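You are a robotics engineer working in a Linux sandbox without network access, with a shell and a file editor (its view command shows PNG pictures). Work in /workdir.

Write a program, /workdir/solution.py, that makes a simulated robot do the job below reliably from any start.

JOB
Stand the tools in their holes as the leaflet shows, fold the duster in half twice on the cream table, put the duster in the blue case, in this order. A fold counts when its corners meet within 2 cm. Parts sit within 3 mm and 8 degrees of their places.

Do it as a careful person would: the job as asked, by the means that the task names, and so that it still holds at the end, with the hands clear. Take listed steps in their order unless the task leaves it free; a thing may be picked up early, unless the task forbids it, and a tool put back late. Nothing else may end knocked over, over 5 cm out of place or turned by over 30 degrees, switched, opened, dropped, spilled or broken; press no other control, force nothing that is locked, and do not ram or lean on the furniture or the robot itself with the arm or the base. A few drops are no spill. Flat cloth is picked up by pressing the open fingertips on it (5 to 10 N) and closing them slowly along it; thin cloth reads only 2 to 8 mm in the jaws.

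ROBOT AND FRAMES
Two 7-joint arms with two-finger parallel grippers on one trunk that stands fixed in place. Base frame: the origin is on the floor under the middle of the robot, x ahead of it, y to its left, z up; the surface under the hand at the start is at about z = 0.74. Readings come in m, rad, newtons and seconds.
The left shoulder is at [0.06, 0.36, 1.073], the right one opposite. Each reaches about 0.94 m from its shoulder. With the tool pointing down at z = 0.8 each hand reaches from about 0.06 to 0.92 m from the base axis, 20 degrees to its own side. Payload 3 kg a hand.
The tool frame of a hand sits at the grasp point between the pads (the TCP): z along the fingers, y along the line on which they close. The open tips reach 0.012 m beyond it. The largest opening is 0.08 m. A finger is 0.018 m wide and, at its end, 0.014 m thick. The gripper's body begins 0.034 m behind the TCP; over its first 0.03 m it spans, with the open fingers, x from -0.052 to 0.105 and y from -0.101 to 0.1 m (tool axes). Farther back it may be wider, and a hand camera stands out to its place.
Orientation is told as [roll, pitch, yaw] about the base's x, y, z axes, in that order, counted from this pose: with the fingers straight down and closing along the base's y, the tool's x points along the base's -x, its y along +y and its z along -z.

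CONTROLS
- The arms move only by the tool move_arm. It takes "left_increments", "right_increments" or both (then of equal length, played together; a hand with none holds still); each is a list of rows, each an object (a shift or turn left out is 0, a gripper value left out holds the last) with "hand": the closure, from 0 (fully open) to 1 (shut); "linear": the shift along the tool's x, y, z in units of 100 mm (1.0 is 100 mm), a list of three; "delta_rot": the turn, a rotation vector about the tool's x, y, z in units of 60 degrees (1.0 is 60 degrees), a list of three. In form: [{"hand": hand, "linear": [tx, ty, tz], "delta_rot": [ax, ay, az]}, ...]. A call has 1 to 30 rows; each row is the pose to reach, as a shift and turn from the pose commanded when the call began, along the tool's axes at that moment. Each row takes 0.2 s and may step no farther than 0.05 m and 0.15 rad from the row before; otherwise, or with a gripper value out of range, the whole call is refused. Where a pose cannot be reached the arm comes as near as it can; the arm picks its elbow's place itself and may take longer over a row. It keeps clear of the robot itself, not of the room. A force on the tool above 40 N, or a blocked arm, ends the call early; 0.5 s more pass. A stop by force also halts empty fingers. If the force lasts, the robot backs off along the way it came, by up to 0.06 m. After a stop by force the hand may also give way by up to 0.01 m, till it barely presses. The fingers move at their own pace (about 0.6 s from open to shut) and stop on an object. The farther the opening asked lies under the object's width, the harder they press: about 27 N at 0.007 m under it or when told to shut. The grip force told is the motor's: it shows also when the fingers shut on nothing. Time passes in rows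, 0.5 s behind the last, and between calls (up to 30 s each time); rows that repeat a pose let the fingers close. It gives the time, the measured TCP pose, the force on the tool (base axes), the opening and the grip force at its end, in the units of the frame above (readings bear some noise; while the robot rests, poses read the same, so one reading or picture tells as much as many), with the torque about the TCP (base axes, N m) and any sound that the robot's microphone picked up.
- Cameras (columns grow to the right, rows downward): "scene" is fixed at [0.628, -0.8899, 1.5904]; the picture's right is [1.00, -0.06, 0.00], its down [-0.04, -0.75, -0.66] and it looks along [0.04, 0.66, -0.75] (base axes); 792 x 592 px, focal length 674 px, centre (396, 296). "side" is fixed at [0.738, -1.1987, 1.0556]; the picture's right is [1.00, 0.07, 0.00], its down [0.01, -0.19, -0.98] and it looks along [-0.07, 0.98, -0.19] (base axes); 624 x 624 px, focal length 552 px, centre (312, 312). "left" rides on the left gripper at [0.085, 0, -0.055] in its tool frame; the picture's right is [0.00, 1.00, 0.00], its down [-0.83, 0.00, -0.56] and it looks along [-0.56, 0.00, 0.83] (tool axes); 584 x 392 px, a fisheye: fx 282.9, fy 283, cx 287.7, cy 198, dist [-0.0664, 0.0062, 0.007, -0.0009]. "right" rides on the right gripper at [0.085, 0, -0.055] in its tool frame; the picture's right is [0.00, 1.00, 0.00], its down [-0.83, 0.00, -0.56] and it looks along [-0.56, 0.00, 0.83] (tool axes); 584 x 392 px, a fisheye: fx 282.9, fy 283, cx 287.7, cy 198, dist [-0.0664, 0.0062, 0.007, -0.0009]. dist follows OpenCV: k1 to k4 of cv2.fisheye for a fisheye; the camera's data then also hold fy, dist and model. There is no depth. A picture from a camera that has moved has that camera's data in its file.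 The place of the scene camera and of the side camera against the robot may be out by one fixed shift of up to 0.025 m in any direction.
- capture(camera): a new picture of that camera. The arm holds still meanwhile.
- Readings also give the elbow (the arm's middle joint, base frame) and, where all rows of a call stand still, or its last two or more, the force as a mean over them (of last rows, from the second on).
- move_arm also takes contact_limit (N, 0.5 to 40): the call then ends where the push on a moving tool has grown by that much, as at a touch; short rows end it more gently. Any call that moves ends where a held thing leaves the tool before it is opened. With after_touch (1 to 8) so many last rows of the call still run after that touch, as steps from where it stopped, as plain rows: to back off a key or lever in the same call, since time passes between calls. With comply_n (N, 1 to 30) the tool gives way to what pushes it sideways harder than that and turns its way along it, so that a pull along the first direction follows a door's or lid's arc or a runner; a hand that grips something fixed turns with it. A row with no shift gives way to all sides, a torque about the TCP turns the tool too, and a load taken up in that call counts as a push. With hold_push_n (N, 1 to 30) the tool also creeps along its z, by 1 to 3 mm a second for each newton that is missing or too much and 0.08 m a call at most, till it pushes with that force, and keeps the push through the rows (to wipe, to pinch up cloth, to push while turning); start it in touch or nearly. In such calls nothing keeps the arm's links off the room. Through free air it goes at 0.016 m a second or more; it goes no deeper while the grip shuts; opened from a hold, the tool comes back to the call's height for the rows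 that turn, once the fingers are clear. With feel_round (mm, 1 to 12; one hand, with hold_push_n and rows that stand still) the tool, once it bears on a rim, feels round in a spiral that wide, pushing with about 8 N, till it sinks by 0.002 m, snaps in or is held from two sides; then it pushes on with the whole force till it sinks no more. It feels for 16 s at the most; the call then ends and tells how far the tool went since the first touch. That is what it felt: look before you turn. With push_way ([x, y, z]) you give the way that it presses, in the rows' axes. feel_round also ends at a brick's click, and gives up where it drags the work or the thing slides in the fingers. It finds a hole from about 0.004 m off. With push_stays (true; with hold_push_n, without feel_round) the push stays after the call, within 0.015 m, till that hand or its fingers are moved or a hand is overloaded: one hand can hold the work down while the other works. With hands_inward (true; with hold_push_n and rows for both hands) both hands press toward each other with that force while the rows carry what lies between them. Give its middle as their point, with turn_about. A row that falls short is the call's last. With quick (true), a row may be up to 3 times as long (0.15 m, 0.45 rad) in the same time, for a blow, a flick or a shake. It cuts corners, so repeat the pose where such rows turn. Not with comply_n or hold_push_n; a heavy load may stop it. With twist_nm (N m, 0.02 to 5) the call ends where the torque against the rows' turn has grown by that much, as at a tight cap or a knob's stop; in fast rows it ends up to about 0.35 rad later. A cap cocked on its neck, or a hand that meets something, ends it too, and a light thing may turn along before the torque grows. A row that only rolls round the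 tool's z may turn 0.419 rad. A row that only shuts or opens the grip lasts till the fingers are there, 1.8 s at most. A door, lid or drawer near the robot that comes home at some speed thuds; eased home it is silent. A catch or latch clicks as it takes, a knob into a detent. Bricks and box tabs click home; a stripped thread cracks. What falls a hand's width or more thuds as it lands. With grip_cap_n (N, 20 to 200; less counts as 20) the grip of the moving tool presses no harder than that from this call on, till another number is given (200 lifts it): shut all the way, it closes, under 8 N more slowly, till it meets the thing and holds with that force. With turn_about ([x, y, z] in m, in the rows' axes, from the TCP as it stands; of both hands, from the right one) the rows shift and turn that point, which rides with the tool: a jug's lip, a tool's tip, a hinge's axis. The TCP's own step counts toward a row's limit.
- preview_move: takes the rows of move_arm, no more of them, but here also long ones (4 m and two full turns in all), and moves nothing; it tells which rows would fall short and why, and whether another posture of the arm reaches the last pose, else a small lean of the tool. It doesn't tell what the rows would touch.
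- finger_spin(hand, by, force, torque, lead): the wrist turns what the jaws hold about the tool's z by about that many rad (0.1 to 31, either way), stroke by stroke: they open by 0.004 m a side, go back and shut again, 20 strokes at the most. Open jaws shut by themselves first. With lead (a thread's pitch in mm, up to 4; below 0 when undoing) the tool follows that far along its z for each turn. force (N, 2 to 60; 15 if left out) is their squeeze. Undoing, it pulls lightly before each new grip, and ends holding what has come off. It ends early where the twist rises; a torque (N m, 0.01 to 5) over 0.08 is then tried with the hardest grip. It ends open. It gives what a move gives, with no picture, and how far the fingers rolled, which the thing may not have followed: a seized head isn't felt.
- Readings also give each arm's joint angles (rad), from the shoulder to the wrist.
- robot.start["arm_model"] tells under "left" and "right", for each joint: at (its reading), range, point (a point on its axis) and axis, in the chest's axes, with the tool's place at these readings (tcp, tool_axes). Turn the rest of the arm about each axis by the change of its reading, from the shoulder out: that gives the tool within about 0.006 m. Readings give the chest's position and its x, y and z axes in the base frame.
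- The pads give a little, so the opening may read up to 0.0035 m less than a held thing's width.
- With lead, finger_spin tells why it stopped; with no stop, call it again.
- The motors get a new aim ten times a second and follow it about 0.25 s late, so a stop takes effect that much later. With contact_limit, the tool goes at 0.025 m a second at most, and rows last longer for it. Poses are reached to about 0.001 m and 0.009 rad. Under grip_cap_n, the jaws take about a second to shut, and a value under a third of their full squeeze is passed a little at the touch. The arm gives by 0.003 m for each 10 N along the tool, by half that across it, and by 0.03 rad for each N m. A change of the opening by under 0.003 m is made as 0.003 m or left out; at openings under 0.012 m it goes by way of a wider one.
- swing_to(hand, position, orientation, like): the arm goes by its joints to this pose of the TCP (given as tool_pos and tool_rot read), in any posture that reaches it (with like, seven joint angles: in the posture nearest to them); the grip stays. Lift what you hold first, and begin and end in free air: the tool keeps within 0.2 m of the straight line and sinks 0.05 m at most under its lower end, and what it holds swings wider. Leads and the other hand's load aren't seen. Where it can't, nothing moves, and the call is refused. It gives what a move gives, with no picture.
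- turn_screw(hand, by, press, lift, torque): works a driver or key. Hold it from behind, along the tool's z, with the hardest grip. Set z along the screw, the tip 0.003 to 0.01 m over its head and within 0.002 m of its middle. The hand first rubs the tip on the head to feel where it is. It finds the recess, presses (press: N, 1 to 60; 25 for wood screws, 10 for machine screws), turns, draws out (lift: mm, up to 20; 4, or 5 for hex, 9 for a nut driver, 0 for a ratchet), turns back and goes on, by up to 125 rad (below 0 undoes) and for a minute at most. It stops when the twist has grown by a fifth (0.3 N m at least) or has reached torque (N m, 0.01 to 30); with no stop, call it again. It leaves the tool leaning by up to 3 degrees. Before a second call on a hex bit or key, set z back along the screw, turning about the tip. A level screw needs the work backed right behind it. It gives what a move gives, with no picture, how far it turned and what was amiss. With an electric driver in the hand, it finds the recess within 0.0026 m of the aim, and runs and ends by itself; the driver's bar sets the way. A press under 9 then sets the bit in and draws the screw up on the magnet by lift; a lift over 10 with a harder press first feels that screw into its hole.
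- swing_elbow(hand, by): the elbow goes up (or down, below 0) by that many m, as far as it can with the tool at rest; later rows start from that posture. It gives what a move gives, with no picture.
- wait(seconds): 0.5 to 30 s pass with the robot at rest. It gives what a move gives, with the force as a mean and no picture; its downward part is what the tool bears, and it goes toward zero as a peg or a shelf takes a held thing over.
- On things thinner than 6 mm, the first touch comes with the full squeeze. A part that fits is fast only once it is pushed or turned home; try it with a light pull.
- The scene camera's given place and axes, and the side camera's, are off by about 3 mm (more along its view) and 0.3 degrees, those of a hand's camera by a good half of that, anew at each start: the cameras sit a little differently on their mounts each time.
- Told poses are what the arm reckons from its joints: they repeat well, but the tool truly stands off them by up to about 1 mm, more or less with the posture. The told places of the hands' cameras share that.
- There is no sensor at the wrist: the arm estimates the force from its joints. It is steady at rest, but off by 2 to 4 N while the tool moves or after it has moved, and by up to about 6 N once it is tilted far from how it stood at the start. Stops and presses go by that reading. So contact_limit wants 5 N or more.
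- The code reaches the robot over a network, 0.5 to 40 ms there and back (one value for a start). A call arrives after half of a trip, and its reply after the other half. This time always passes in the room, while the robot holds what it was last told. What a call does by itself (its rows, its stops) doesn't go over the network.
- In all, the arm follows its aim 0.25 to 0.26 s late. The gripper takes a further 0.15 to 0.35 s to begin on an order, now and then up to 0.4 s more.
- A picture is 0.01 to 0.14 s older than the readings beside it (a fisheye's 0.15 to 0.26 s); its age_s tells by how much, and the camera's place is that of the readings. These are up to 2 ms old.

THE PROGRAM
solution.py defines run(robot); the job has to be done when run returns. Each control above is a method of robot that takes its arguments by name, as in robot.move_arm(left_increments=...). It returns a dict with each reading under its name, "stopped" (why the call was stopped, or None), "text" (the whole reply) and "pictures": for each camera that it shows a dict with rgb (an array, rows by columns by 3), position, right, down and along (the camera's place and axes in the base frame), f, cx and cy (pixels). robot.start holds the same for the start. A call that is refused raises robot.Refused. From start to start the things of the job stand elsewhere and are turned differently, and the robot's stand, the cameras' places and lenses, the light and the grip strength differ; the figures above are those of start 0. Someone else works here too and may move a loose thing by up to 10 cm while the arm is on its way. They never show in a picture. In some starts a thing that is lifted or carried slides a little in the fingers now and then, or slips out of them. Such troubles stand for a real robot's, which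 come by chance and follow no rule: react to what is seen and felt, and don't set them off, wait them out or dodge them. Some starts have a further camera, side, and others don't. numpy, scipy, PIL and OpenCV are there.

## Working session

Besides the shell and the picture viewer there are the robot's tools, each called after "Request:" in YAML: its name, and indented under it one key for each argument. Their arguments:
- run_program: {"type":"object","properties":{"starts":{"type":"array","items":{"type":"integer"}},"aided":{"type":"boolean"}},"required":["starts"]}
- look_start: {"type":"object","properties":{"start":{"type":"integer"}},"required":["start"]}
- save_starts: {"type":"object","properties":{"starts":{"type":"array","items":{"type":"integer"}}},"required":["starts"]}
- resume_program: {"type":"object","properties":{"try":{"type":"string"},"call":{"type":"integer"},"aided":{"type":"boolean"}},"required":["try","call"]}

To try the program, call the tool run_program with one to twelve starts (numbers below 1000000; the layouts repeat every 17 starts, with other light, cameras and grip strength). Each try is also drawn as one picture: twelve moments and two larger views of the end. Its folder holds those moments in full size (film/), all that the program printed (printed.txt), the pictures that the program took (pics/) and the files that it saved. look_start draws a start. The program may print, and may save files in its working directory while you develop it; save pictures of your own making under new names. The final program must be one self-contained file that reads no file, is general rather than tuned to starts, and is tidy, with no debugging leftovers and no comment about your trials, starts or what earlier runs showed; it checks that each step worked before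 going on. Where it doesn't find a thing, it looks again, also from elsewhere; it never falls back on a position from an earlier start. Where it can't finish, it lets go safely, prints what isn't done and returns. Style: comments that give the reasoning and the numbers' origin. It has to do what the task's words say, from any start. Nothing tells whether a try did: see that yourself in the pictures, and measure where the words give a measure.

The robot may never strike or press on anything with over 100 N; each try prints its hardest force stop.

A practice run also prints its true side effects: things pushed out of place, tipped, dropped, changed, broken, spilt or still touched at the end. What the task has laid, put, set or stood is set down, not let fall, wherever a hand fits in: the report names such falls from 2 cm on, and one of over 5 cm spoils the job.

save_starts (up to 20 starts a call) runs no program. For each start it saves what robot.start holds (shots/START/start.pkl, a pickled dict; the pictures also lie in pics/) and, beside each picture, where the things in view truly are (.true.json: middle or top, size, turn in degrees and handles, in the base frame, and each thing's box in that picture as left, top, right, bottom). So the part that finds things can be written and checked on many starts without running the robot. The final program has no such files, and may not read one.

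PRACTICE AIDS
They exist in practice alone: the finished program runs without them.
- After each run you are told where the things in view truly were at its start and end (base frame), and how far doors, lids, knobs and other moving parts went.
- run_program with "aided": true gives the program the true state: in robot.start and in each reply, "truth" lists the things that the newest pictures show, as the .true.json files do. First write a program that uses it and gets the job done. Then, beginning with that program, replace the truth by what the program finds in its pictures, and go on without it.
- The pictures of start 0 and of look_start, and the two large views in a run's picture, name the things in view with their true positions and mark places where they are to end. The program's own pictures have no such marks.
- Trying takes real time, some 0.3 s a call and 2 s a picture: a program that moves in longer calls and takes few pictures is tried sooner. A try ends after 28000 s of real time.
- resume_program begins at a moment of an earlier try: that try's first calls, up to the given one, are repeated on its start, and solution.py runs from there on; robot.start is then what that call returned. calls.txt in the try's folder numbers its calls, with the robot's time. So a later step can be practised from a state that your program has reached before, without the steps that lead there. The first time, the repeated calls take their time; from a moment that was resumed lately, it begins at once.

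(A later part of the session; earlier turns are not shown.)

```bash
cd /workdir; cat src/30_things.py src/40_bench.py
```

```text
# ----------------------------------------------------------------------------
# The case and the tools
# ----------------------------------------------------------------------------

# The case, measured in pictures: x runs along its foam strip from the widest
# hole to the narrowest, y from the plain end wall towards the strip.
CASE_HALF = (0.096, 0.120)
RIM_Z, FLOOR_Z = TABLE_Z + 0.026, TABLE_Z + 0.004
STRIP_FROM = 0.069
INSIDE_Y = -0.023                               # middle of the free floor
HOLE_Y, HOLE_FLOOR_Z = 0.093, TABLE_Z + 0.006
HOLE_X = np.array([-0.0757, -0.0386, -0.0054, 0.0247, 0.0518, 0.0778])
HOLE_RADIUS = np.array([0.0124, 0.0104, 0.0082, 0.0068, 0.0054, 0.0038])


class Case:
    def __init__(self, x, y, yaw):
        self.centre, self.yaw = np.array([x, y, 0.0]), yaw

    def point(self, x, y, z=RIM_Z):
        x, y = np.asarray(x, float)[..., None], np.asarray(y, float)[..., None]
        return self.centre + x * heading(self.yaw) + y * heading(self.yaw + 90) + z * UP

    def holes(self):
        return self.point(HOLE_X, HOLE_Y)

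    def seat(self, tool):
        """The foot of the tool when it stands in its hole."""
        return self.point(HOLE_X[tool.hole], HOLE_Y, HOLE_FLOOR_Z)

    def standing(self):
        return [(tool, self.seat(tool)) for tool in TOOLS]


def find_case(view, places, yaws):
    """The case among the places (a grid, rows by columns by 3) and yaws, and its score
    from 0 to 1: blue rim and floor, a dark strip, and nothing of these round it."""
    x, y = (m.ravel() for m in np.meshgrid(np.arange(-0.108, 0.109, 0.008), np.arange(-0.132, 0.133, 0.008)))
    outside = (abs(x) > CASE_HALF[0]) | (abs(y) > CASE_HALF[1])
    strip = ~outside & (y > STRIP_FROM)
    floor = ~outside & ~strip
    blue, foam, duster = (view.read(view.colour(c), at(places[0, 0], RIM_Z) + places - places[0, 0])
                          for c in ('blue', 'foam', 'yellow'))
    steps = np.array([places[1, 0] - places[0, 0], places[0, 1] - places[0, 0]])[:, :2]
    half = int(0.175 / np.linalg.norm(steps[0])) + 1
    best = (-9.0, None)
    for yaw in yaws:
        cells = np.round(Case(0, 0, yaw).point(x, y)[:, :2] @ np.linalg.inv(steps)).astype(int) + half
        score = 0
        for image, part, weight in ((blue + 0.7 * duster, floor, 0.5), (foam, strip, 0.5), (blue + foam, outside, -0.5)):
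            kernel = np.zeros((2 * half + 1,) * 2, np.float32)
            np.add.at(kernel, tuple(cells[part].T), weight / part.sum())
            score = score + cv2.filter2D(image, -1, kernel, borderType=cv2.BORDER_CONSTANT)
        k = np.unravel_index(score.argmax(), score.shape)
        if score[k] > best[0]:
            best = float(score[k]), Case(*places[k][:2], yaw)
    return best[::-1]


def fit_case(view, case):
    """The case's place to a millimetre, by its outer edge in a view from over its middle."""
    along = np.linspace(-0.85, 0.85, 30)
    sides = [(along * CASE_HALF[0], s * CASE_HALF[1] + 0 * along, 0, s) for s in (-1, 1)]
    sides += [(s * CASE_HALF[0] + 0 * along, along * CASE_HALF[1], s, 0) for s in (-1, 1)]
    part = np.maximum(view.colour('blue'), view.colour('foam'))
    blueness = cv2.GaussianBlur(np.clip(view.features[1] - view.features[0], 0, 0.5), (0, 0), 0.7)

    def contrast(x, image, width):
        c = Case(*x)
        return np.array([np.mean(view.read(image, c.point(px - width * nx, py - width * ny))
                                 - view.read(image, c.point(px + width * nx, py + width * ny)))
                         for px, py, nx, ny in sides])

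    x = np.array([*case.centre[:2], case.yaw])
    for image, widths in ((part, (0.003, 0.008, 0.016)), (blueness, (0.001, 0.002))):
        start = x + np.vstack([np.zeros(3), np.diag([widths[1], widths[1], 300 * widths[1]])])
        x = optimize.minimize(lambda x: -sum(contrast(x, image, w).sum() for w in widths), x, method='Nelder-Mead',
                              options={'initial_simplex': start, 'xatol': 0.0002, 'fatol': 0.001}).x
    return Case(*x), float(np.sort(contrast(x, part, 0.004))[1:].mean())


def ring(count):
    a = np.arange(count) * 2 * np.pi / count
    return np.stack([np.cos(a), np.sin(a), 0 * a], -1)


def square_grid(half, step):
    steps = np.arange(-round(half / step), round(half / step) + 1) * step
    return np.stack(np.meshgrid(steps, steps, [0.0]), -1).reshape(-1, 3)


def find_holes(view, case, which, reach=0.008):
    """Middles of the empty holes that show within reach of their places on case.
    They are searched for as a row, so that none is taken for its neighbour."""
    shade = cv2.GaussianBlur(np.log(view.rgb.mean(-1) + 6), (0, 0), 0.6)
    outward, shifts = ring(32), square_grid(reach, 0.0007)

    def darkness(middles, radius):
        rim = middles[..., None, :]
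        step = (view.read(shade, rim + outward * (radius + 0.001))
                - view.read(shade, rim + outward * (radius - 0.001)))
        return np.clip(step, -0.25, 0.25).mean(-1)      # a hole is 0.3 to 1 darker in ln

    middle, best = case.holes()[which].mean(0), (-1.0, None)
    for twist in (0, -1.5, 1.5, -3, 3):
        holes = middle + (case.holes() - middle) @ turn(UP, twist).T
        score = sum(darkness(holes[k] + shifts, HOLE_RADIUS[k]) for k in which)
        if score.max() > best[0]:
            best = score.max(), holes + shifts[score.argmax()]
    found = {}
    for k in which:
        near = best[1][k] + square_grid(0.0015, 0.0003)
        score = darkness(near, HOLE_RADIUS[k])
        if score.max() < 0.17:
            continue
        # The steepest rise along each spoke lies on the rim; a circle is fitted to these.
        spoke = HOLE_RADIUS[k] + np.arange(-0.002, 0.002, 0.0001)
        guess = near[score > score.max() - 0.01].mean(0)
        profile = view.read(shade, guess + outward[:, None] * spoke[:, None])
        rim = spoke[ndimage.gaussian_filter1d(profile, 3, axis=1, order=1).argmax(1)]
        fit = optimize.least_squares(lambda c: (outward[:, :2] @ c[:2] + c[2] - rim) * 1000,
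                                     [0, 0, HOLE_RADIUS[k]], loss='cauchy', f_scale=0.2).x
        found[k] = guess + level(fit)
    return found


def calibrate(sightings, case):
    """The hand camera's mounting error and the case's place, from the holes as
    seen with the hand turned different ways: sightings are (view, holes found)."""
    seen = [(view, list(holes), view.pixel(list(holes.values()))) for view, holes in sightings]

    def misfit(x):
        holes, out = Case(*x[6:]).holes(), [x[:3] / 0.002, x[3:6] / 0.003]  # spreads from the task
        for view, which, pixels in seen:
            view.correct(x[:6])
            out.append((view.pixel(holes[which]) - pixels).ravel() / 0.4)
        return np.concatenate(out)

    x = optimize.least_squares(misfit, [0] * 6 + [*case.centre[:2], case.yaw],
                               x_scale=[0.001] * 8 + [0.3], loss='soft_l1').x
    log('mount', np.round(x[:3] * 1000, 1), np.round(np.degrees(x[3:6]), 2), 'rms %.2f' % np.std(misfit(x)[6:] * .4), [len(s[1]) for s in seen])  #DEV
    return x[:6], Case(*x[6:])


class Tool:
    """A turned part. bands: (colour, height, radius, height, radius) in mm from the foot.
    grips: heights of the TCP over the foot (mm) at which the pads lie on straight sides."""

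    def __init__(self, name, hole, grips, bands):
        self.name, self.hole, self.grips = name, hole, np.array(grips) / 1000
        self.height = bands[-1][3] / 1000
        self.z = np.arange(0.00025, self.height, 0.0005)
        band = np.searchsorted([b[3] / 1000 for b in bands], self.z)
        self.r = np.array([np.interp(z * 1000, bands[k][1::2], bands[k][2::2]) / 1000
                           for z, k in zip(self.z, band)])
        self.colour = np.array([bands[k][0] for k in band])
        self.opening = 2 * self.r.max() + 0.012     # 6 mm of play a side while the fingers pass it
        self.slope = np.max((self.r[1:] - self.r[0]) / self.z[1:])      # of its axis when it lies on the table

    def width_at(self, rise):
        """What the pads meet: they reach from 12 mm below the TCP to 5 mm above it."""
        return 2 * self.r[(self.z > rise - TIP) & (self.z < rise + 0.005)].max(initial=0.0)


# In the leaflet's order, which fills the holes from the widest to the narrowest.
# The shapes are measured in close pictures.
TOOLS = [
    Tool('oiler', 0, (45, 48), [('yellow', 0, 11.5, 44, 11.5), ('yellow', 44, 11.5, 49.5, 5.5),
                                ('red', 49.5, 5.5, 57, 5.5), ('red', 57, 5.5, 76, 1)]),
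    Tool('drill chuck', 1, (27, 31, 35, 40, 45), [('dark', 0, 9.4, 23, 9.4), ('steel', 23, 9.6, 41.5, 9.6),
                                                  ('dark', 41.5, 9.3, 52, 3)]),
    Tool('brass arbor', 2, (27, 31, 35, 40, 45), [('brass', 0, 7.5, 41, 7.5), ('brass', 41, 3.5, 54, 3.5)]),
    Tool('chip brush', 3, (51, 56, 61), [('wood', 0, 6, 52, 6), ('steel', 52, 6.2, 64, 6.2),
                                         ('dark', 64, 5.7, 82, 7.2)]),
    Tool('marking crayon', 4, (40, 45, 50, 56), [('green', 0, 4.7, 60, 4.7), ('green', 60, 4.7, 70, 1.5)]),
    Tool('tommy bar', 5, (35, 39, 58), [('steel', 0, 3.2, 49, 3.2), ('red', 49, 5.5, 55, 7),
                                        ('red', 55, 7, 61, 7), ('red', 61, 7, 64, 4.5)]),
]
BLOCK_Z, BLOCK_FLOOR_Z = TABLE_Z + 0.018, TABLE_Z + 0.006   # the wooden block: top, floor of its holes


def cross_section(view, points, axes):
    """At points on a tool's axis: the unit vectors towards the camera and sideways, both
    square to the axis, and the tangent of the angle between the axis and the line of sight."""
    sight = view.position - points
    along = (sight * axes).sum(-1, keepdims=True)
    toward = sight - along * axes
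    distance = np.linalg.norm(toward, axis=-1, keepdims=True) + 1e-9
    return toward / distance, np.cross(toward / distance, axes), (distance / (abs(along) + 1e-9))[..., 0]


def likeness(views, tool, feet, axes=UP, every=0.004, margin=0.004, lowest=0.024):
    """For each of the feet (n by 3), from 0 to 1, how well the views show the tool there:
    its bands' colours down its middle, and others beside it. The lowest part is left
    out, since it may stand in a hole."""
    picks = np.searchsorted(tool.z, np.arange(tool.height - 0.002, lowest, -every))[::-1]
    z, r, colours = tool.z[picks], tool.r[picks], tool.colour[picks]
    # A band shows only in a view so slanting that nothing above it overhangs it.
    overhang = np.array([np.max((tool.r[k:] - tool.r[k]) / (tool.z[k:] - tool.z[k] + 1e-4)) for k in picks])
    # Steel mirrors what is round it and wood looks like the block, so they count for little.
    weight = np.where(np.isin(colours, ('steel', 'wood')), 0.15, 1.0)
    total, seen = np.zeros(len(feet)), np.zeros(len(feet))
    for view in views:
        toward, aside, slant = cross_section(view, feet + tool.height / 2 * axes, axes)
        for k in range(len(picks)):
            middle, fits = feet + z[k] * axes, view.colour(colours[k])
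            front = view.pixel(middle + 0.8 * r[k] * toward)
            beside = [view.read(fits, middle + s * (tool.r.max() + margin) * aside) for s in (-1, 1)]
            w = weight[k] * view.sample(view.clear, front) * (slant > overhang[k])
            total += w * view.sample(fits, front) * (1 - 0.5 * sum(beside) * weight[k])
            seen += w
    # A place that hardly shows in the views is not to score well on a few pixels.
    return total / np.maximum(seen, 0.6 * len(views) * weight.sum())


def outline_fit(views, tool, feet, axes=UP, lowest=0.014):
    """For each of the feet, how sharply the colour changes across the tool's two sides."""
    picks = np.arange(np.searchsorted(tool.z, lowest), len(tool.z), 3)
    middles = feet[:, None] + tool.z[picks, None] * np.reshape(axes, (-1, 1, 3))
    total = np.zeros(len(feet))
    for view in views:
        aside = cross_section(view, feet + tool.height / 2 * axes, axes)[1][:, None]
        for side in (-aside, aside):
            inner, outer = (view.pixel(middles + (tool.r[picks, None] + d) * side) for d in (-0.0008, 0.0008))
            change = np.linalg.norm(view.sample(view.ln, inner) - view.sample(view.ln, outer), axis=-1)
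            total += (np.minimum(change, 0.8) * view.sample(view.clear, outer)).mean(1)
    return total / (2 * len(views))


def shows_seated(view, tool, case):
    """Whether the tool shows in its hole. The chuck is as dark as the foam, but it covers its hole."""
    if set(tool.colour) <= {'dark', 'steel'}:
        return not find_holes(view, case, [tool.hole], 0.003)
    return likeness([view], tool, case.seat(tool) + square_grid(0.002, 0.001), UP, 0.002, 0.002).max() > 0.3


def pin_down(views, tool, near):
    """The foot of the tool that stands near that place, from close views of two sides."""
    def best(feet):
        return feet[(outline_fit(views, tool, feet) + 0.5 * likeness(views, tool, feet, UP, 0.002, 0.002)).argmax()]

    foot = best(at(near, TABLE_Z + 0.003) + square_grid(0.015, 0.001))
    around = at(foot, BLOCK_Z) + (tool.r[0] + 0.005) * ring(24)
    in_block = sum(view.read(view.colour('block') - view.colour('table'), around).sum() for view in views) > 0
    return best(at(foot, BLOCK_FLOOR_Z if in_block else TABLE_Z) + square_grid(0.003, 0.00025))


def find_tools(views, tools, places, ruled_out):
    """{tool: foot} for those of the tools that stand on one of the places (n by 3), but not
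    at a (tool, place) of ruled_out. The surest is placed first and keeps the others off."""
    feet = places * [1, 1, 0] + (TABLE_Z + 0.003) * UP
    scores = {tool: likeness(views, tool, feet) for tool in tools}
    for tool, place in ruled_out:
        if tool in scores:
            scores[tool][np.linalg.norm((feet - place)[:, :2], axis=1) < 0.012] *= 0.7
    found = {}
    while scores:
        tool = max(scores, key=lambda t: scores[t].max())
        score = scores.pop(tool)
        log('  coarse', tool.name, feet[score.argmax()], '%.2f' % score.max(), 'next %.2f' % score[np.linalg.norm(feet - feet[score.argmax()], axis=1) > .02].max())  #DEV
        if score.max() < 0.4:
            break
        found[tool] = feet[score.argmax()]
        for other in scores.values():
            other[np.linalg.norm(feet - found[tool], axis=1) < 0.018] = 0
    return found


def fallen_fit(views, tool, feet, axes, every):
    """For tools in any attitude: their likeness, and how sharply the colour changes at their
    sides, at their ends and between their bands. Attitudes that pierce the table score 0."""
    marks = np.r_[0, np.flatnonzero(tool.colour[1:] != tool.colour[:-1]), len(tool.z) - 1]
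    sharp = outline_fit(views, tool, feet, axes, 0.0)
    for view, k in itertools.product(views, marks):
        front = feet + tool.z[k] * axes + 0.7 * tool.r[k] * cross_section(view, feet, axes)[0]
        change = view.read(view.ln, front + 0.002 * axes) - view.read(view.ln, front - 0.002 * axes)
        sharp += np.minimum(np.linalg.norm(change, axis=1), 0.8) / (2 * len(views) * len(marks))
    lowest = (feet[:, 2:] + tool.z[::8] * axes[:, 2:] - tool.r[::8] * np.sqrt(1 - axes[:, 2:] ** 2)).min(1)
    alike = likeness(views, tool, feet, axes, every, every, 0.002)
    return alike, (sharp + 0.6 * alike) * (lowest > TABLE_Z - 0.003)


def find_fallen(views, tool, near, reach, avoid=()):
    """The tool as it lies or leans within reach of that place, off the places to avoid: (sureness,
    foot, axis towards its top). In close views the tool itself scores over 0.95 and a fold of the
    duster under 0.9. Its most telling band is looked for first, then all attitudes about it."""
    colour = next(c for c in ('red', 'green', 'brass', 'dark') if c in tool.colour)
    band = np.percentile(tool.z[tool.colour == colour], 35)
    places = np.vstack([at(near, TABLE_Z + z) + square_grid(reach, 0.003) for z in np.arange(0.006, 0.04, 0.006)])
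    # The foam and the duster have such colours too, but over a wider patch.
    spot = sum(view.read(view.colour(colour) - 0.7 * cv2.blur(view.colour(colour), (41, 41)), places) for view in views)
    for place in avoid:
        spot[np.linalg.norm((places - place)[:, :2], axis=1) < 0.04] = 0
    places = places[np.argsort(-spot)[:300]]
    axes = np.array([np.sin(tilt) * heading(yaw) + np.cos(tilt) * UP
                     for tilt in np.radians((18, 37, 55, 72, 90, 108, 125)) for yaw in range(0, 360, 15)])
    places, axes = np.repeat(places, len(axes), 0), np.tile(axes, (len(places), 1))
    shake = np.random.default_rng(0).normal
    for size in (0.004, 0.003, 0.002, 0.0015, 0.001, 0.0007, 0.0005):
        best = np.argsort(-fallen_fit(views, tool, places - band * axes, axes, 0.004)[1])[:int(1e4 * size)]
        jitter = shake(0, size, (2, len(best), 100, 3)) * (np.arange(100) > 0)[:, None]
        places, axes = (places[best, None] + jitter[0]).reshape(-1, 3), (axes[best, None] + 30 * jitter[1]).reshape(-1, 3)
        axes /= np.linalg.norm(axes, axis=1, keepdims=True)
    alike, score = fallen_fit(views, tool, places - band * axes, axes, 0.003)
    k = score.argmax()
    log('fallen', tool.name, places[k] + (tool.height / 2 - band) * axes[k], 'az %.0f tilt %.0f alike %.2f score %.2f' % (azimuth(axes[k]), np.degrees(np.arccos(axes[k, 2])), alike[k], score[k]), TRUTH.get(tool.name))  #DEV
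    return (alike[k] + score[k]) / 2, places[k] - band * axes[k], axes[k]


# ----------------------------------------------------------------------------
# The workplace: both arms and what is known of the table and the case
# ----------------------------------------------------------------------------

TRAVEL_Z = 0.90     # with the TCP here, an empty hand clears the tallest tool (top at 0.83)
WALL_V = 0.635      # the table is this deep and stands against the wall
# The box that the task gives for the hand is mostly air. Its parts as pictures show them, in
# the tool frame, as (lowest x, highest x, half width, z at which each begins): the palm, its
# thicker back, a small box behind it and the camera.
HAND_PARTS = ((-0.025, 0.025, 0.101, -0.034), (-0.034, 0.034, 0.101, -0.058),
              (-0.054, 0.0, 0.035, -0.04), (0.0, 0.104, 0.02, -0.036))
HULL = np.vstack([[(x, y, z) for *xs, half, front in HAND_PARTS for x in np.linspace(*xs, 3)
                   for y in np.linspace(-half, half, 7) for z in (front, -0.07, -0.10)],
                  *(0.06 * ring(12) - back * UP for back in (0.15, 0.2, 0.25))])     # the wrist


class Bench:
    def __init__(self, robot):
        self.robot = robot
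        self.left, self.right = Arm(robot, 'left'), Arm(robot, 'right')
        self.left.other, self.right.other = self.right, self.left
        self.left.note(robot.start)
        self.mount = {'left': np.zeros(6), 'right': np.zeros(6)}
        self.tint = {'left': None, 'right': None}
        self.table = self.case = self.leaflet = None

    def view(self, arm):
        picture = arm.picture()
        view = View(picture, arm.width, self.mount[arm.side], self.tint[arm.side])
        self.tint[arm.side] = view.tint
        return view

    def room(self, p, R):
        """The hand's distance from the tall things: the leaflet and the wall."""
        if self.leaflet is None:
            return 1.0
        points = p + HULL @ R.T
        return min(self.leaflet.distance(points).min(), WALL_V - self.table.uv(points)[:, 1].max())

    def travel(self, arm, p, R, opening=None, over=TRAVEL_Z):
        """Up, across and down, so that the hand passes over everything on the table.
        If it would brush the leaflet or the wall, it does its turning further in front."""
        z = max(over, min(arm.p[2], p[2]))
        up = [to(at(arm.p, z))] if arm.p[2] < z - 0.01 else []
        down = [to(at(p, z), R, opening)] if p[2] < z - 0.01 else []
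        routes = [up + down + [to(p, R, opening)]]
        if self.leaflet is not None:
            front = self.table.point(0.12, 0.25, z)
            routes.append(up + [to(front), to(front, R)] + down + [to(p, R, opening)])
        routes = [[to(q, arm.leant(q, S), w) for q, S, w in arm.plan(goals, 0.045)] for goals in routes]
        try:
            arm.go(*max(routes, key=lambda goals: min(0.005, *(self.room(*goal[:2]) for goal in goals))), step=0.046)
        except Setback:
            # The arm picks its elbow's place itself and may have wound itself up. A swing may sink by 0.05 m.
            if arm.stopped:
                raise
            arm.rise()
            if arm.p[2] < 0.85:
                raise
            arm.swing(at(p, z + 0.05), R)
            arm.go(to(p, R, opening))

    def look(self, camera, yaw, lean=-18.0):
        """A view with the right hand's camera at the given place. At a lean of -18 it
        looks nearly straight down, with the fingers out of the picture's middle."""
        arm, R = self.right, pose(yaw, lean)
        for _ in range(3):
            R = arm.leant(camera - R @ HAND_CAMERA, pose(yaw, lean))
        self.travel(arm, camera - R @ HAND_CAMERA, R)
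        return self.view(arm)

    def park_left(self):
        """In front of its own shoulder, out of the other arm's way and its pictures."""
        arm = self.left
        arm.go(to(at(arm.p, max(arm.p[2], 1.0))), to(arm.shoulder + [0.36, -0.06, 0.06], pose(-10)))

    def survey(self):
        """Finds the table's corner from high over the space that both arms reach."""
        self.park_left()
        for camera in ([0.44, -0.22, 1.25], [0.50, -0.10, 1.20], [0.40, -0.34, 1.30]):
            self.tint['right'] = None
            view = self.look(np.array(camera), 45)
            rough = find_table(view)
            self.table = rough and fit_table([view], rough)
            if self.table:
                return view
        raise Setback('the table was not found')

    def find_case(self, view=None):
        """Looks for the case all over the table, then measures it from over its middle."""
        table = self.table
        for u, v in ((0.25, 0.10), (0.40, 0.05), (0.10, 0.05)):
            view = view or self.look(table.point(u, v, 1.2), table.yaw + 90)
            case, score = find_case(view, table.grid((-0.1, 0.8), (-0.1, 0.7), 0.004), np.arange(0, 360, 4))
            log('case', case.centre, case.yaw, score)  #DEV
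            if score > 0.5 and self.measure_case(case):
                return
            view = None
        raise Setback('the blue case was not found')

    def measure_case(self, case):
        yaw = self.right.bearing(case.centre) + 20
        case, contrast = fit_case(self.look(at(case.centre, 1.02), yaw), case)
        log('case fit', case.centre, '%.1f %.2f' % (case.yaw, contrast), TRUTH.get('blue case', {}).get('centre'), TRUTH.get('blue case', {}).get('yaw'))  #DEV
        if contrast > 0.55:
            self.case = case
        return contrast > 0.55

    def calibrate(self):
        """The holes leave 1 mm of play, less than the camera's mounting error; seen
        with the hand turned three ways they give that error."""
        arm, sightings = self.right, []
        middle = self.case.holes().mean(0)
        yaws = sorted((self.case.yaw + 90 * k for k in range(4)), key=lambda a: arm.wrist_turn(a, middle))
        for yaw in [a for a in yaws if arm.yaw_free(a, middle)][:3]:
            view = self.look(at(middle, 0.95), yaw)
            holes = find_holes(view, self.case, list(range(len(TOOLS))))
            if len(holes) >= 4:
                sightings.append((view, holes))
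        if len(sightings) < 3:
            raise Setback('the holes of the case did not show')
        self.mount['right'], self.case = calibrate(sightings, self.case)

    def get_bearings(self):
        self.find_case(self.survey())
        self.calibrate()
```

```bash
cd /workdir; cat src/60_case.py src/90_main.py; cat dev/lib.py dev/state.py; cat lg.sh sm.sh
```

```text
# ----------------------------------------------------------------------------
# Sliding the case. It stands on the only part of the table that both arms reach,
# so it is slid aside for the folding and afterwards back to where it stood.
# ----------------------------------------------------------------------------

WALL_GRIP_Z = RIM_Z - 0.001     # 13 mm of the wall lie between the pads
WALL_OPENING = 0.02
# Places on the walls' middle line, far enough from the strip for the palm to miss the
# tools, and the yaw against the case's at which the fingers close across the wall.
WALL_GRIPS = ([(x, -0.1175, 0) for x in (0.0, -0.06, 0.06)]
              + [(x, y, 90) for x in (-0.0935, 0.0935) for y in (-0.03, -0.085)])


def case_route(case, goal, turning_place, long_way=False):
    """Places of the case on its way, 15 mm or 5 degrees apart. It turns only where there is room."""
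    spin = wrap(goal.yaw - case.yaw)
    spin -= 360 * np.sign(spin) * long_way
    stops = [np.r_[case.centre[:2], case.yaw], np.r_[goal.centre[:2], case.yaw + spin]]
    if abs(spin) > 20:
        stops[1:1] = np.r_[turning_place[:2], case.yaw], np.r_[turning_place[:2], case.yaw + spin]
    route = [case]
    for a, b in zip(stops, stops[1:]):
        count = 1 + int(max(span(a, b) / 0.015, abs(b[2] - a[2]) / 5))
        route += [Case(*x) for x in np.linspace(a, b, count + 1)[1:]]
    return route


def plan_slide(bench, goal):
    """The hand's poses for the wall grip that takes the case farthest towards the goal.
    The wall at -x is the last choice: the duster's open edges come to lie along it."""
    arm, case, best = bench.right, bench.case, (-9.0, None)
    ways = (False, True) if abs(wrap(goal.yaw - case.yaw)) > 150 else (False,)
    for route in (case_route(case, goal, bench.table.point(0.41, 0.15), way) for way in ways):
        for (x, y, across), flip, lean in itertools.product(WALL_GRIPS, (0, 180), (0, 15, -15, 30, -30)):
            poses = [(c.point(x, y, WALL_GRIP_Z), pose(c.yaw + across + flip, lean)) for c in route]
            if hand_clearance(*poses[0], WALL_OPENING, case.standing()) < 0.008:
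                continue
            wrist = np.unwrap([arm.wrist_turn(split(R)[1], p) for p, R in poses], period=360)
            fine = [arm.reaches(p, R) and -100 <= w <= 190 and bench.room(p, R) > 0.01
                    for (p, R), w in zip(poses, wrist)]
            count = (fine + [False]).index(False)
            worth = count / len(poses) - 0.002 * abs(lean) - 0.1 * np.hypot(x, y) - 0.05 * (x < -0.09)
            if count > 1 and worth > best[0]:
                best = worth, poses[:count]
                dev = x, y, flip, lean, count, len(poses)  #DEV
    if best[1] is None:
        raise Setback('no wall of the case can be reached')
    log('slide plan', dev)  #DEV
    return best[1]


def slide_case(bench, goal):
    """Slides the case by one of its walls until a picture shows it at the goal."""
    arm = bench.right
    for tries in range(6):
        # The case twists in the fingers by some degrees, so the last few are not worth many tries.
        if span(bench.case.centre, goal.centre) < 0.01 + 0.004 * tries and abs(wrap(bench.case.yaw - goal.yaw)) < 5 + 4 * tries:
            return
        poses = plan_slide(bench, goal)
        p, R = poses[0]
        bench.travel(arm, at(p, RIM_Z + 0.025), R, WALL_OPENING)
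        if arm.attempt(to(p, R, rows=8), contact_limit=6):
            arm.attempt(to(opening=0.0), to())
            log('wall', arm.width, arm.force)  #DEV
            if 0.002 < arm.width < 0.009:       # the wall is 4 to 5 mm thick
                wall = arm.width
                arm.attempt(*(to(p, R) for p, R in poses[1:]), to())
                # The case lags in a turn and pries the fingers (0.018 m wide) apart, which tells by how much.
                lag = np.degrees(np.arcsin(np.clip((arm.width - wall) / 0.018, 0, 0.4)))
                turned = wrap(split(poses[-1][1])[1] - split(poses[max(-len(poses), -12)][1])[1])
                if lag > 4 and abs(turned) > 4:
                    arm.attempt(to(R=turn(UP, np.sign(turned) * lag) @ arm.R, rows=4), to())
                log('lag', lag, turned)  #DEV
                log('slid', arm.width, arm.force, arm.p - poses[-1][0])  #DEV
        # The case has moved with the hand as far as that got.
        reached = min(poses, key=lambda q: span(q[0], arm.p) + 0.002 * angle_between(q[1], arm.R))
        spin = split(reached[1])[1] - split(poses[0][1])[1]
        centre = reached[0] + turn(UP, spin) @ (bench.case.centre - poses[0][0])
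        arm.attempt(to(opening=WALL_OPENING), to(), to(arm.p + 0.03 * UP, rows=2))
        if not bench.measure_case(Case(*centre[:2], bench.case.yaw + spin)):
            bench.find_case()
        log('case at', bench.table.uv(bench.case.centre), wrap(bench.case.yaw - bench.table.yaw), 'expected', bench.table.uv(centre), '%.0f s' % arm.time)  #DEV
    raise Setback('the case could not be slid to its place')


# ----------------------------------------------------------------------------
# The job
# ----------------------------------------------------------------------------

def insist(action, bench, tries=3):
    """Repeats an action that begins by looking, with the hands cleared in between."""
    for left in reversed(range(tries)):
        try:
            return action()
        except Setback as setback:
            log('INSIST', setback)  #DEV
            if not left:
                raise
            clear_hands(bench)


def clear_hands(bench):
    """Both hands open and rise. The steps lay down what they hold before they give up."""
    for arm in (bench.right, bench.left):
        try:
            if arm.width < 0.015:
                arm.attempt(to(opening=0.024, rows=4))
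            arm.rise()
            arm.attempt(to(opening=MAX_OPENING))
        except Setback as setback:
            print(f'The {arm.side} hand may not be clear: {setback}.')


def run(robot):
    bench = Bench(robot)
    to_do = ['stand the tools in their holes', 'fold the duster twice and put it in the case',
             'slide the case back to its place']
    try:
        insist(bench.get_bearings, bench)
        ToolStep(bench).run()
        to_do.pop(0)
        duster = DusterStep(bench)
        mark(bench, 'tools', duster.home)  #DEV
        insist(duster.make_room, bench)
        mark(bench, 'room', duster.home)  #DEV
        duster.run()
        to_do.pop(0)
        insist(duster.return_case, bench)
        print('The tools stand in their holes, and the duster lies folded in the case.')
    except Setback as setback:
        print(f'Stopped: {setback}. Not done: {"; ".join(to_do)}.')
    clear_hands(bench)
def corners(D):
    C=np.array(TRUTH['duster']['own_corners']);return np.c_[D.table.uv(C),C[:,2]-TABLE_Z]
def result(D,tag,o=None,more=''):
    box=''
    if o is not None: m,s,a=o.box();box='box %s %s %.0f fill %.2f'%(np.round(m*1000),np.round(s*1000),a,o.area/s.prod())
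    if 'duster' not in TRUTH: return log('RESULT',tag,'p%d'%dev_note.n,'t %.0f'%D.right.time,box,more)
    C=corners(D)*1000;d=np.linalg.norm(C[:,None]-C,axis=2);k=np.lexsort((C[:,2],C[:,0]>C[:,0].mean())) if d.max()>150 else np.argsort(C[:,2])
    dd=np.sort(d[np.triu_indices(4,1)]).round();xy=np.linalg.norm(C[:,None,:2]-C[:,:2],axis=2).max()
    log('RESULT',tag,'p%d'%dev_note.n,'t %.0f'%D.right.time,np.round(C[k]).astype(int).tolist(),box,more,'pairs %s'%dd[:2] if d.max()>150 else 'max %.0f xy %.0f'%(dd[-1],xy))

STATE=None
def mark(b,tag,home=None):
    c=lambda x:x and [float(x.centre[0]),float(x.centre[1]),float(x.yaw)]
    t=lambda x:[float(x.corner[0]),float(x.corner[1]),float(x.yaw)]
    b.right.wait(0.5)
    log('STATE',tag,repr(dict(time=float(b.right.time),table=t(b.table),leaflet=b.leaflet and t(b.leaflet.frame),case=c(b.case),home=c(home),mount=b.mount['right'].round(5).tolist(),
        tint={k:None if v is None else [float(x) for x in v] for k,v in b.tint.items()})))
def start(robot):
    b=Bench(robot)
    if STATE:
        S=min(STATE,key=lambda s:abs(s['time']-robot.start['time']));b.table=Table(S['table'][:2],S['table'][2]);b.leaflet=S['leaflet'] and Leaflet(S['leaflet'][:2],S['leaflet'][2]);b.case=Case(*S['case'])
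        b.mount['right']=np.array(S['mount']);b.tint={k:None if v is None else np.array(v,np.float32) for k,v in S['tint'].items()}
        D=DusterStep(b)
        if S['home']: D.home=Case(*S['home'])
        return b,D,S['tag']
    v=b.survey();b.find_case(v);b.calibrate();ToolStep(b).run();D=DusterStep(b);mark(b,'tools',D.home);return b,D,'tools'
#!/bin/bash
# lg.sh RUN START [width]: the log after the tools
awk '/^STATE tools/{f=1;next} f||!h' h=$(grep -c '^STATE tools' runs/$1_start$2/log.txt) runs/$1_start$2/log.txt | grep -v -E '^STATE|^case fit' | sed -E 's/ +/ /g; s/stopped in row [0-9]+ \([a-z]+ hand\): //; s/; the commanded.*//; s/time: [0-9.]+$//; /^(left|right)_/d' | cut -c1-${3:-200}
#!/bin/bash
# sm.sh RUN START...: one line per round
r=$1; shift; for s in "$@"; do echo "== $s"; ./lg.sh $r $s 330 | grep -E 'ROUND|SETBACK|RESULT|^edge|look area|scoop2' | grep -v -E 'RESULT (far|near|close)' | sed -E 's/RESULT (\w+) (p[0-9]+) t [0-9]+ \[\[.*\]\] /\1 \2 /; s/box \[[^]]*\] //; s/\[\[.*//; s/\[[0-9]+ (p[0-9]+)\] look area/\1/; s/\[[0-9]+ p[0-9]+\] scoop2 \S+/roll/; s/edge \[.*\] /e /; s/SETBACK the/!/; s/ROUND/@/; s/(hand|arm) does not hold the duster/lost/; s/\. / /g; s/\.\]/]/g' | tr '\n' ' ' | tr '@' '\n' | sed 's/  */ /g' | uniq -f2 | head -${N:-30}; echo; done
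```

```bash
cd /workdir; sed -n 1,330p src/70_duster.py
```

```text
# ----------------------------------------------------------------------------
# Steps 2 and 3: the duster. Places are (u, v) in the table's frame, and so are yaws.
# ----------------------------------------------------------------------------

SIDE = 0.293                    # the duster's edge, measured in pictures of it lying flat
CLOTH_Z = TABLE_Z + 0.002       # the top of one layer
BITE = 0.012                    # a corner is pinched this far from its edges
OVERHANG = 0.018                # so much of the folded duster stands out stiffly over the table's end
SCOOP_GAP = 0.003               # between the table's end and a fingertip that rises beside it
CELL = 0.002
V = {}  #DEV
CASE_ASIDE = (0.455, 0.15)      # where the case waits, between the folding place and the shirt


def across(direction):
    return np.array([-direction[1], direction[0]])


def lean_apart(spacing):
    """The wrists need 0.26 m between them, and stand 0.3 m behind the TCPs."""
    return float(np.degrees(max(0.26 - spacing, 0) / 0.6)) * 1.8


class Outline:
    """The duster as one picture shows it, laid on a grid of the table."""

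    def __init__(self, view, table, z=CLOTH_Z, up_to_v=WALL_V):
        places = table.grid((-0.1, 0.72), (-0.1, up_to_v), CELL, z)
        self.view, self.places, self.cells = view, places, table.uv(places)
        yellow = ndimage.binary_opening(view.read(view.colour('yellow'), places) > 0.5, iterations=2)
        # Seen at a slant, its sheen pales it to the hue of wood; there is none of that in the folding place.
        u, v = np.moveaxis(self.cells, -1, 0)
        blueness, wooden = view.read(view.features[1], places), view.read(view.features[0], places) > 0.32
        mask = ndimage.binary_propagation(largest_patch(yellow), mask=(
            (blueness < -0.33) & (view.read(view.clear, places) > 0.5) & (u > 0) & (u < 0.33) & (v > 0) & (v < 0.27)))
        self.mask = ndimage.binary_fill_holes(ndimage.binary_dilation(mask, iterations=3, mask=(blueness < -0.4) & ~wooden))
        self.points = self.cells[self.mask]
        self.area = len(self.points) * CELL ** 2
        if self.area < 0.004:       # the oiler shows as less than half of this, the tightest heap as more
            raise Setback('the duster is not in the picture')
        border = max(cv2.findContours(self.mask.astype(np.uint8), cv2.RETR_LIST, cv2.CHAIN_APPROX_NONE)[0], key=len)
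        self.border = border[:, 0, 1], border[:, 0, 0]
        self.rim = self.cells[self.border]

    def tip(self, direction):
        reach = self.points @ unit(direction)
        return self.points[reach > reach.max() - CELL].mean(0)

    def inward(self, tip):
        """The line that halves the cloth's angle at a tip."""
        near = self.points[np.linalg.norm(self.points - tip, axis=1) < 0.035]
        return unit(near.mean(0) - tip)

    def depth(self):
        """For each point of the duster, its distance from the rim."""
        return ndimage.distance_transform_edt(self.mask)[self.mask] * CELL

    def bluntness(self):
        """For each point of the rim, the cloth's share of its surroundings: 0.25 at a square corner."""
        disc = cv2.getStructuringElement(cv2.MORPH_ELLIPSE, (31, 31)).astype(np.float32)
        return cv2.filter2D(self.mask.astype(np.float32), -1, disc / disc.sum())[self.border]

    def corner(self, tip):
        """Where the hems meet at that tip; None unless it lies flat and square."""
        distance = np.linalg.norm(self.rim - tip, axis=1)
        near = self.rim[(distance > 0.012) & (distance < 0.06)]
        side = (near - tip) @ across(self.inward(tip)) > 0
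        if min(side.sum(), (~side).sum()) < 12:
            return None
        hems = near[side], near[~side]
        normals = np.array([np.linalg.svd(hem - hem.mean(0))[2][1] for hem in hems])
        if abs(normals[0] @ normals[1]) > 0.35:     # 20 degrees off square
            return None
        meet = np.linalg.solve(normals, [n @ hem.mean(0) for n, hem in zip(normals, hems)])
        # Blur rounds a flat corner off by up to 6 mm. The rim's cells lie half a cell inside.
        return meet - 0.7 * CELL * self.inward(tip) if span(meet, tip) < 0.011 else None

    def edges(self, sideways=False):
        """Pairs of rim points to lift the duster by, the best first. After a draw the front tip is a
        true corner, and the straight rim that runs from it a hem. The rim at the back, where the
        hands were, would only give the same lay again."""
        blunt = self.bluntness()
        sharpest = np.flatnonzero((blunt == ndimage.minimum_filter1d(blunt, 15, mode='wrap')) & (blunt < 0.38))
        picks = np.union1d(sharpest, np.arange(0, len(self.rim), 7))
        front = self.rim[:, 1].min()
        bonus = np.isin(picks, sharpest) * np.interp(self.rim[picks, 1] - front, (0.02, 0.12), (0.07, 0.02))
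        pairs = []
        for i, j in itertools.permutations(range(len(picks)), 2):
            a, b = self.rim[picks[i]], self.rim[picks[j]]
            # Nearer than 0.185 m the wrists would meet, or 0.22 m with one hand behind
            # the other; aslant the other way the arms would cross.
            slant = azimuth(b - a)
            if np.interp(slant, (-80, -50), (0.22, 0.185)) < span(a, b) < SIDE + 0.02 and -100 < slant < 45:
                beside = (self.rim - a) @ across(unit(b - a))
                side = 1 if beside.max() < -beside.min() else -1
                outward = side * across(unit(b - a))
                worth = (0.5 * span(a, b) + bonus[i] + bonus[j] - 2 * min((side * beside).max(), 0.04)
                         - 0.15 * max(outward[1], 0) - 0.03 * outward[1] - 0.001 * max(slant - 15, 0)
                         + 0.3 * sideways * (abs(outward[0]) > 0.9))
                pairs.append((worth, a, b, outward))
        return [pair[1:] for pair in sorted(pairs, key=lambda pair: -pair[0])]

    def rim_at(self, place, outward):
        """The duster's outermost point in the lane that a finger sweeps through the place."""
        offsets = self.points - place
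        lane = offsets[(abs(offsets @ across(outward)) < 0.005) & (abs(offsets @ outward) < 0.06)]
        return place + outward * (lane @ outward).max() if len(lane) else place

    def front_corner(self, way):
        """Of the duster lying square with the table: its front corner towards +u (way 1) or -u (-1)."""
        near = self.points[np.linalg.norm(self.points - self.tip((way, -1)), axis=1) < 0.04]
        return np.array([way * np.percentile(way * near[:, 0], 97), np.percentile(near[:, 1], 3)]) + (way * CELL / 2, -CELL / 2)

    def front_hem(self):
        """Its two front corners, if a whole hem lies flat between them; else None."""
        near, far = (self.corner(self.tip((way, -1))) for way in (-1, 1))
        return (near, far) if near is not None and far is not None and abs(span(near, far) - SIDE) < 0.014 else None

    def measures(self, along_u, along_v):
        """Whether it is a rectangle of that size. Two layers that are 0.02 m out of
        step are 0.01 m wider than they should be, and their thickness adds 0.005 m."""
        sides = self.box()[1]
        over = sides - (along_u, along_v)
        return bool(self.area > 0.88 * sides.prod() and over.min() > -0.008 and over.max() < 0.02)

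    def box(self):
        """Middle, sides (along u, along v) and yaw of the smallest rectangle round the duster."""
        middle, sides, angle = cv2.minAreaRect(self.rim.astype(np.float32))
        return np.array(middle), np.array(sides if abs(wrap(angle, 0, 180)) < 45 else sides[::-1]) + CELL, wrap(angle, 0, 90)


def layer_corners(view, frame, way, z):
    """In a close view of a folded corner near the frame's origin, pointing the way (+-1, +-1): the
    top layer's corner and the outermost reach of all layers, in that frame. A hem shows as a sharp
    line, and the top layer's corner is the innermost place from which two such lines set out."""
    inward = np.meshgrid(*[np.arange(-0.015, 0.066, 0.0005)] * 2, indexing='ij')
    places = frame.point(-way[0] * inward[0], -way[1] * inward[1], z)
    shade = view.read(np.log(view.rgb.sum(-1) + 12), places)
    cloth = view.read(view.features[1], places) < -0.35
    near = cloth & (inward[0] < 0.035) & (inward[1] < 0.035)
    if near.sum() < 400:
        raise Setback('the folded corner is not in the picture')
    fits = []
    for axis, flip in ((0, lambda image: image), (1, np.transpose)):
        rise = abs(ndimage.gaussian_filter(flip(shade), 1.3, order=(1, 0)))
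        sharp = ndimage.maximum_filter1d(rise - ndimage.median_filter(rise, size=(21, 1)), 3, axis=0)
        rim = ndimage.maximum_filter1d(flip(cloth) & ~np.roll(flip(cloth), 1, 0), 5, axis=0)
        # A flat hem rises by 0.02 or more a cell; the weave and the grain stay under three medians.
        line = np.maximum(np.clip(sharp / max(0.016, 5 * np.median(rise[flip(cloth)])), 0, 1), rim).astype(np.float32)
        best = 0
        for slope in np.tan(np.radians(np.arange(-30, 31, 5))):
            halves = np.zeros((2, 101, 101), np.float32)
            for half, along in zip(halves, (np.arange(3, 23), np.arange(23, 43))):
                half[np.round(50 + slope * along).astype(int), 50 + along] = 1 / len(along)
            best = np.maximum(best, np.minimum(*(cv2.filter2D(line, -1, half) for half in halves)))
        fits.append(flip(best))
    both = np.minimum(*fits) * ndimage.binary_dilation(cloth, iterations=3) * (np.maximum(*inward) < 0.04)
    good = both >= min(0.75, 0.9 * both.max())
    # Along a hem the fit fades slowly, so of each patch of good fits only the best place counts.
    patches, count = ndimage.label(good)
    peaks = ndimage.maximum_position(sum(fits) - 5 * sum(inward), patches, range(1, count + 1))
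    top = max(peaks, key=lambda peak: sum(peak))
    return (-np.array(way) * [inward[0][top], inward[1][top]],
            -np.array(way) * [np.percentile(side[near], 0.5) for side in inward])


class DusterStep:
    def __init__(self, bench):
        self.bench, self.table = bench, bench.table
        self.left, self.right = bench.left, bench.right
        self.home = Case(*bench.case.centre[:2], bench.case.yaw)
        self.tried = []     # places where the hand came up empty
        self.last_area = 0  # of the duster before the last round of spreading

    # -- looking and taking hold

    def axes(self, yaw, lean=0.0, roll=0.0):
        return pose(self.table.yaw + yaw, lean, roll)

    def yaw_of(self, arm):
        return wrap(split(arm.R)[1] - self.table.yaw)

    def look(self, u, v, z=1.08, height=CLOTH_Z):
        view = self.bench.look(self.table.point(u, v - 0.04, z), self.table.yaw + 90)
        if z > 1.05:
            self.right.unwind()
        outline = Outline(view, self.table, height)
        self.dev('look area %.2f' % (outline.area / SIDE ** 2))  #DEV
        return outline

    def find(self, u, v):
        """Looks where the duster should be, then all over the table, and again from over its middle."""
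        for place in ((u, v), (0.15, 0.2), (0.45, 0.2), (0.15, 0.45)):
            try:
                outline = self.look(*place, 1.12)
            except Setback:
                continue
            middle = outline.points.mean(0)
            return outline if span(middle, place) < 0.12 else self.look(*np.clip(middle, 0.05, (0.55, 0.4)), 1.12)
        raise Setback('the duster was not found')

    def dev(self, *a):  #DEV
        T = TRUTH.get('duster'); C = T and np.c_[self.table.uv(T['own_corners']), np.array(T['own_corners'])[:, 2] - TABLE_Z]  #DEV
        log('[%.0f p%d]' % (self.right.time, dev_note.n), *a, T and np.round(C * 1000).astype(int).tolist(), 'w %.4f %.4f' % (self.left.width, self.right.width), 'elb %.2f %.2f' % (self.left.elbow[2], self.right.elbow[2]))  #DEV

    def off_walls(self, places):
        """By how much places are too near the case for the open fingers (0.045 m), or the table's edges."""
        case = self.bench.case
        xy = abs(Table(case.centre, case.yaw).uv(self.table.point(*places.T))) - CASE_HALF
        return np.maximum(0.05 - abs(xy.max(1)), 0) + np.maximum(0.03 - places.min(1), 0)

    def bare(self, places):
        """Whether fingertips may be set down there: on the table, and clear of the block and the case."""
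        u, v = np.transpose(places)
        return (u > 0.003) & (v > 0.003) & (v < 0.285) & (u < self.table.uv(self.bench.case.centre)[0] - CASE_HALF[0] - 0.015)

    def untried(self, places):
        return np.all([np.linalg.norm(places - place, axis=1) > 0.025 for place in self.tried + [(9, 9)]], axis=0)

    def plan_touch(self, arm, place, yaws, opening, lean=0):
        """The hand's pose with its open fingertips on the table at the place, for the best of the
        yaws; it leans more than asked only to reach. None if there is no room or reach."""
        bench, best = self.bench, (-np.inf, None)
        for (rank, yaw), more in itertools.product(enumerate(yaws), (0, 10, -10, 20, -20, 30)):
            R = self.axes(yaw, lean + more)
            p = self.table.point(*place) - TIP * R[:, 2]
            if arm.yaw_free(split(R)[1], p) and arm.reaches(p, R) and arm.reaches(p + 0.05 * UP, R):
                room = min(hand_clearance(p, R, opening, bench.case.standing()), bench.room(p, R), 0.015)
                worth = 1e4 * room - 5 * rank - abs(more)
                if room > 0.003 and worth > best[0] and abs(lean + more) <= 30:
                    best = worth, (p, R)
        return best[1]

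    def hover(self, arm, touch, opening):
        if touch is None:
            raise Setback(f'the {arm.side} hand cannot get at the duster')
        p, R = touch
        self.bench.travel(arm, at(p, TABLE_Z + 0.06), R, opening)
        arm.raise_elbow()
        arm.go(to(at(p, TABLE_Z + 0.04), R, rows=2))    # the fingertips are still over the rim's height

    def holds(self, arm):
        return 0.0008 < arm.width < 0.016       # a pinch of one layer reads 0.002, a handful up to 0.012

    def check_held(self, *arms):
        for arm in arms:
            if not self.holds(arm):
                raise Setback(f'the {arm.side} hand does not hold the duster')

    def grab(self, outline):
        """A handful from the middle of a heap. At the back the fingers close along
        the wooden block's length, so that they cannot take that as well."""
        arm, places = self.right, outline.points
        place = places[(outline.depth() - 2 * self.off_walls(places) + self.untried(places)).argmax()]
        self.tried.append(place)
        yaws = (90, 75, 105, 270) if place[1] > 0.26 else (90, 60, 120, 30, 150, 0, 180)
        self.hover(arm, self.plan_touch(arm, place, yaws, 0.064), 0.064)
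        arm.attempt(to(at(arm.p, TABLE_Z + 0.018), rows=5), contact_limit=6)
        arm.attempt(to(opening=0.0), to(), to())
        self.dev('grab', place, arm.p[2])  #DEV
        self.check_held(arm)

    def pinch(self, arm, outline, touch, inward, opening, firm=0.0013):
        """Sets the open fingertips down and closes them slowly. On cloth they press with 7 N, as the
        task says. Astride a corner they slide on the bare table, where they judder from 4 N on.
        If the cloth was only pushed along, they try again a little farther in."""
        self.hover(arm, touch, opening)
        p, R = touch
        for _ in range(3):
            for limit in (6, 9):    # the force reading may jump by 6 N as the arm sets off
                arm.attempt(to(at(p, TABLE_Z + 0.005), R, rows=12), contact_limit=limit)
                if arm.p[2] < TABLE_Z + 0.03:
                    break
            z0 = arm.p[2]  #DEV
            fingertips = [self.table.uv(p + way * (opening / 2 + 0.006) * R[:, 1]) for way in (-1, 1)]
            on_cloth = any(np.linalg.norm(outline.points - tip, axis=1).min() < 0.005 for tip in fingertips)
            for force in (7 if on_cloth else 2, 2, 1):
                closing = [to(opening=w) for w in np.arange(arm.width - 0.004, 0.011, -0.004)]
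                if arm.attempt(to(), *closing, to(opening=0.0, rows=3),
                               hold_push_n=force, push_way=(arm.R.T @ -UP).tolist()):
                    break
            self.dev('pinch', arm.side, self.table.uv(p + TIP * R[:, 2]), 'yaw %.0f' % self.yaw_of(arm), 'touch %.4f' % z0, on_cloth, force)  #DEV
            if arm.width > firm:
                break
            p = p + 0.005 * heading(self.table.yaw + azimuth(inward)) * (firm < 0.0015)
            opening = min(opening + 0.008 * (firm > 0.0015), MAX_OPENING)
            arm.attempt(to(arm.p + 0.003 * UP, opening=0.015, rows=3))
            arm.go(to(arm.p + 0.022 * UP, rows=2), to(at(p, arm.p[2] + 0.022), R, opening, rows=3))
        # Left pressing, it would trip the other arm's force stop.
        if not arm.attempt(to(arm.p + 0.003 * UP)):
            arm.attempt(to(arm.p + 0.003 * UP))
        self.check_held(arm)

    def let_go(self, *arms):
        together({arm: [to(opening=max(0.04, arm.width), rows=4), to(arm.p + 0.03 * UP, rows=2),
                        to(at(arm.p, max(arm.p[2] + 0.04, TRAVEL_Z - 0.03)), opening=MAX_OPENING)] for arm in arms})

    def move(self, arm, *stations, step=0.045):
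        """One hand through stations (u, v, z, yaw), leaning as its reach asks for."""
        goals = [to(self.table.point(u, v, z), self.axes(yaw)) for u, v, z, yaw in stations]
        arm.go(*(to(p, arm.leant(p, R)) for p, R, _ in arm.plan(goals, step)), step=step + 0.001)

    def step_aside(self, arm):
        """Out of the other arm's way and its pictures."""
        u, v, z, yaw = (0.5, -0.03, 1.0, 110) if arm is self.right else (-0.17, 0.42, 1.1, -30)
        p = self.table.point(u, v, z)
        self.bench.travel(arm, p, arm.leant(p, self.axes(yaw)))
        arm.unwind()

    def carry(self, spacing, *stations, step=0.045, must_arrive=True):
        """Both hands, spacing apart along u and cameras outside, through stations (u of their middle,
        v, z, roll). Before the table only the left one rolls: its palm would meet the right shoulder."""
        goals, lean = {self.left: [], self.right: []}, max(lean_apart(spacing), 5)
        for u, v, z, roll in stations:
            goals[self.left].append(to(self.table.point(u - spacing / 2, v, z), self.axes(0, lean + 5, roll)))
            goals[self.right].append(to(self.table.point(u + spacing / 2, v, z), self.axes(180, lean - 5, -max(roll, 0))))
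        arrived = together(goals, step)
        log('Q', stations[-1], self.left.joints.round(1), self.right.joints.round(1), 'w %.4f %.4f' % (self.left.width, self.right.width))  #DEV
        self.check_held(self.left, self.right)
        if must_arrive and not arrived:
            raise Setback('the hands did not get where they should')

    # -- making room

    def make_room(self):
        """The heap goes to the back, and the case to where the heap lay, with its strip at the back."""
        arm = self.right
        for _ in range(6):
```

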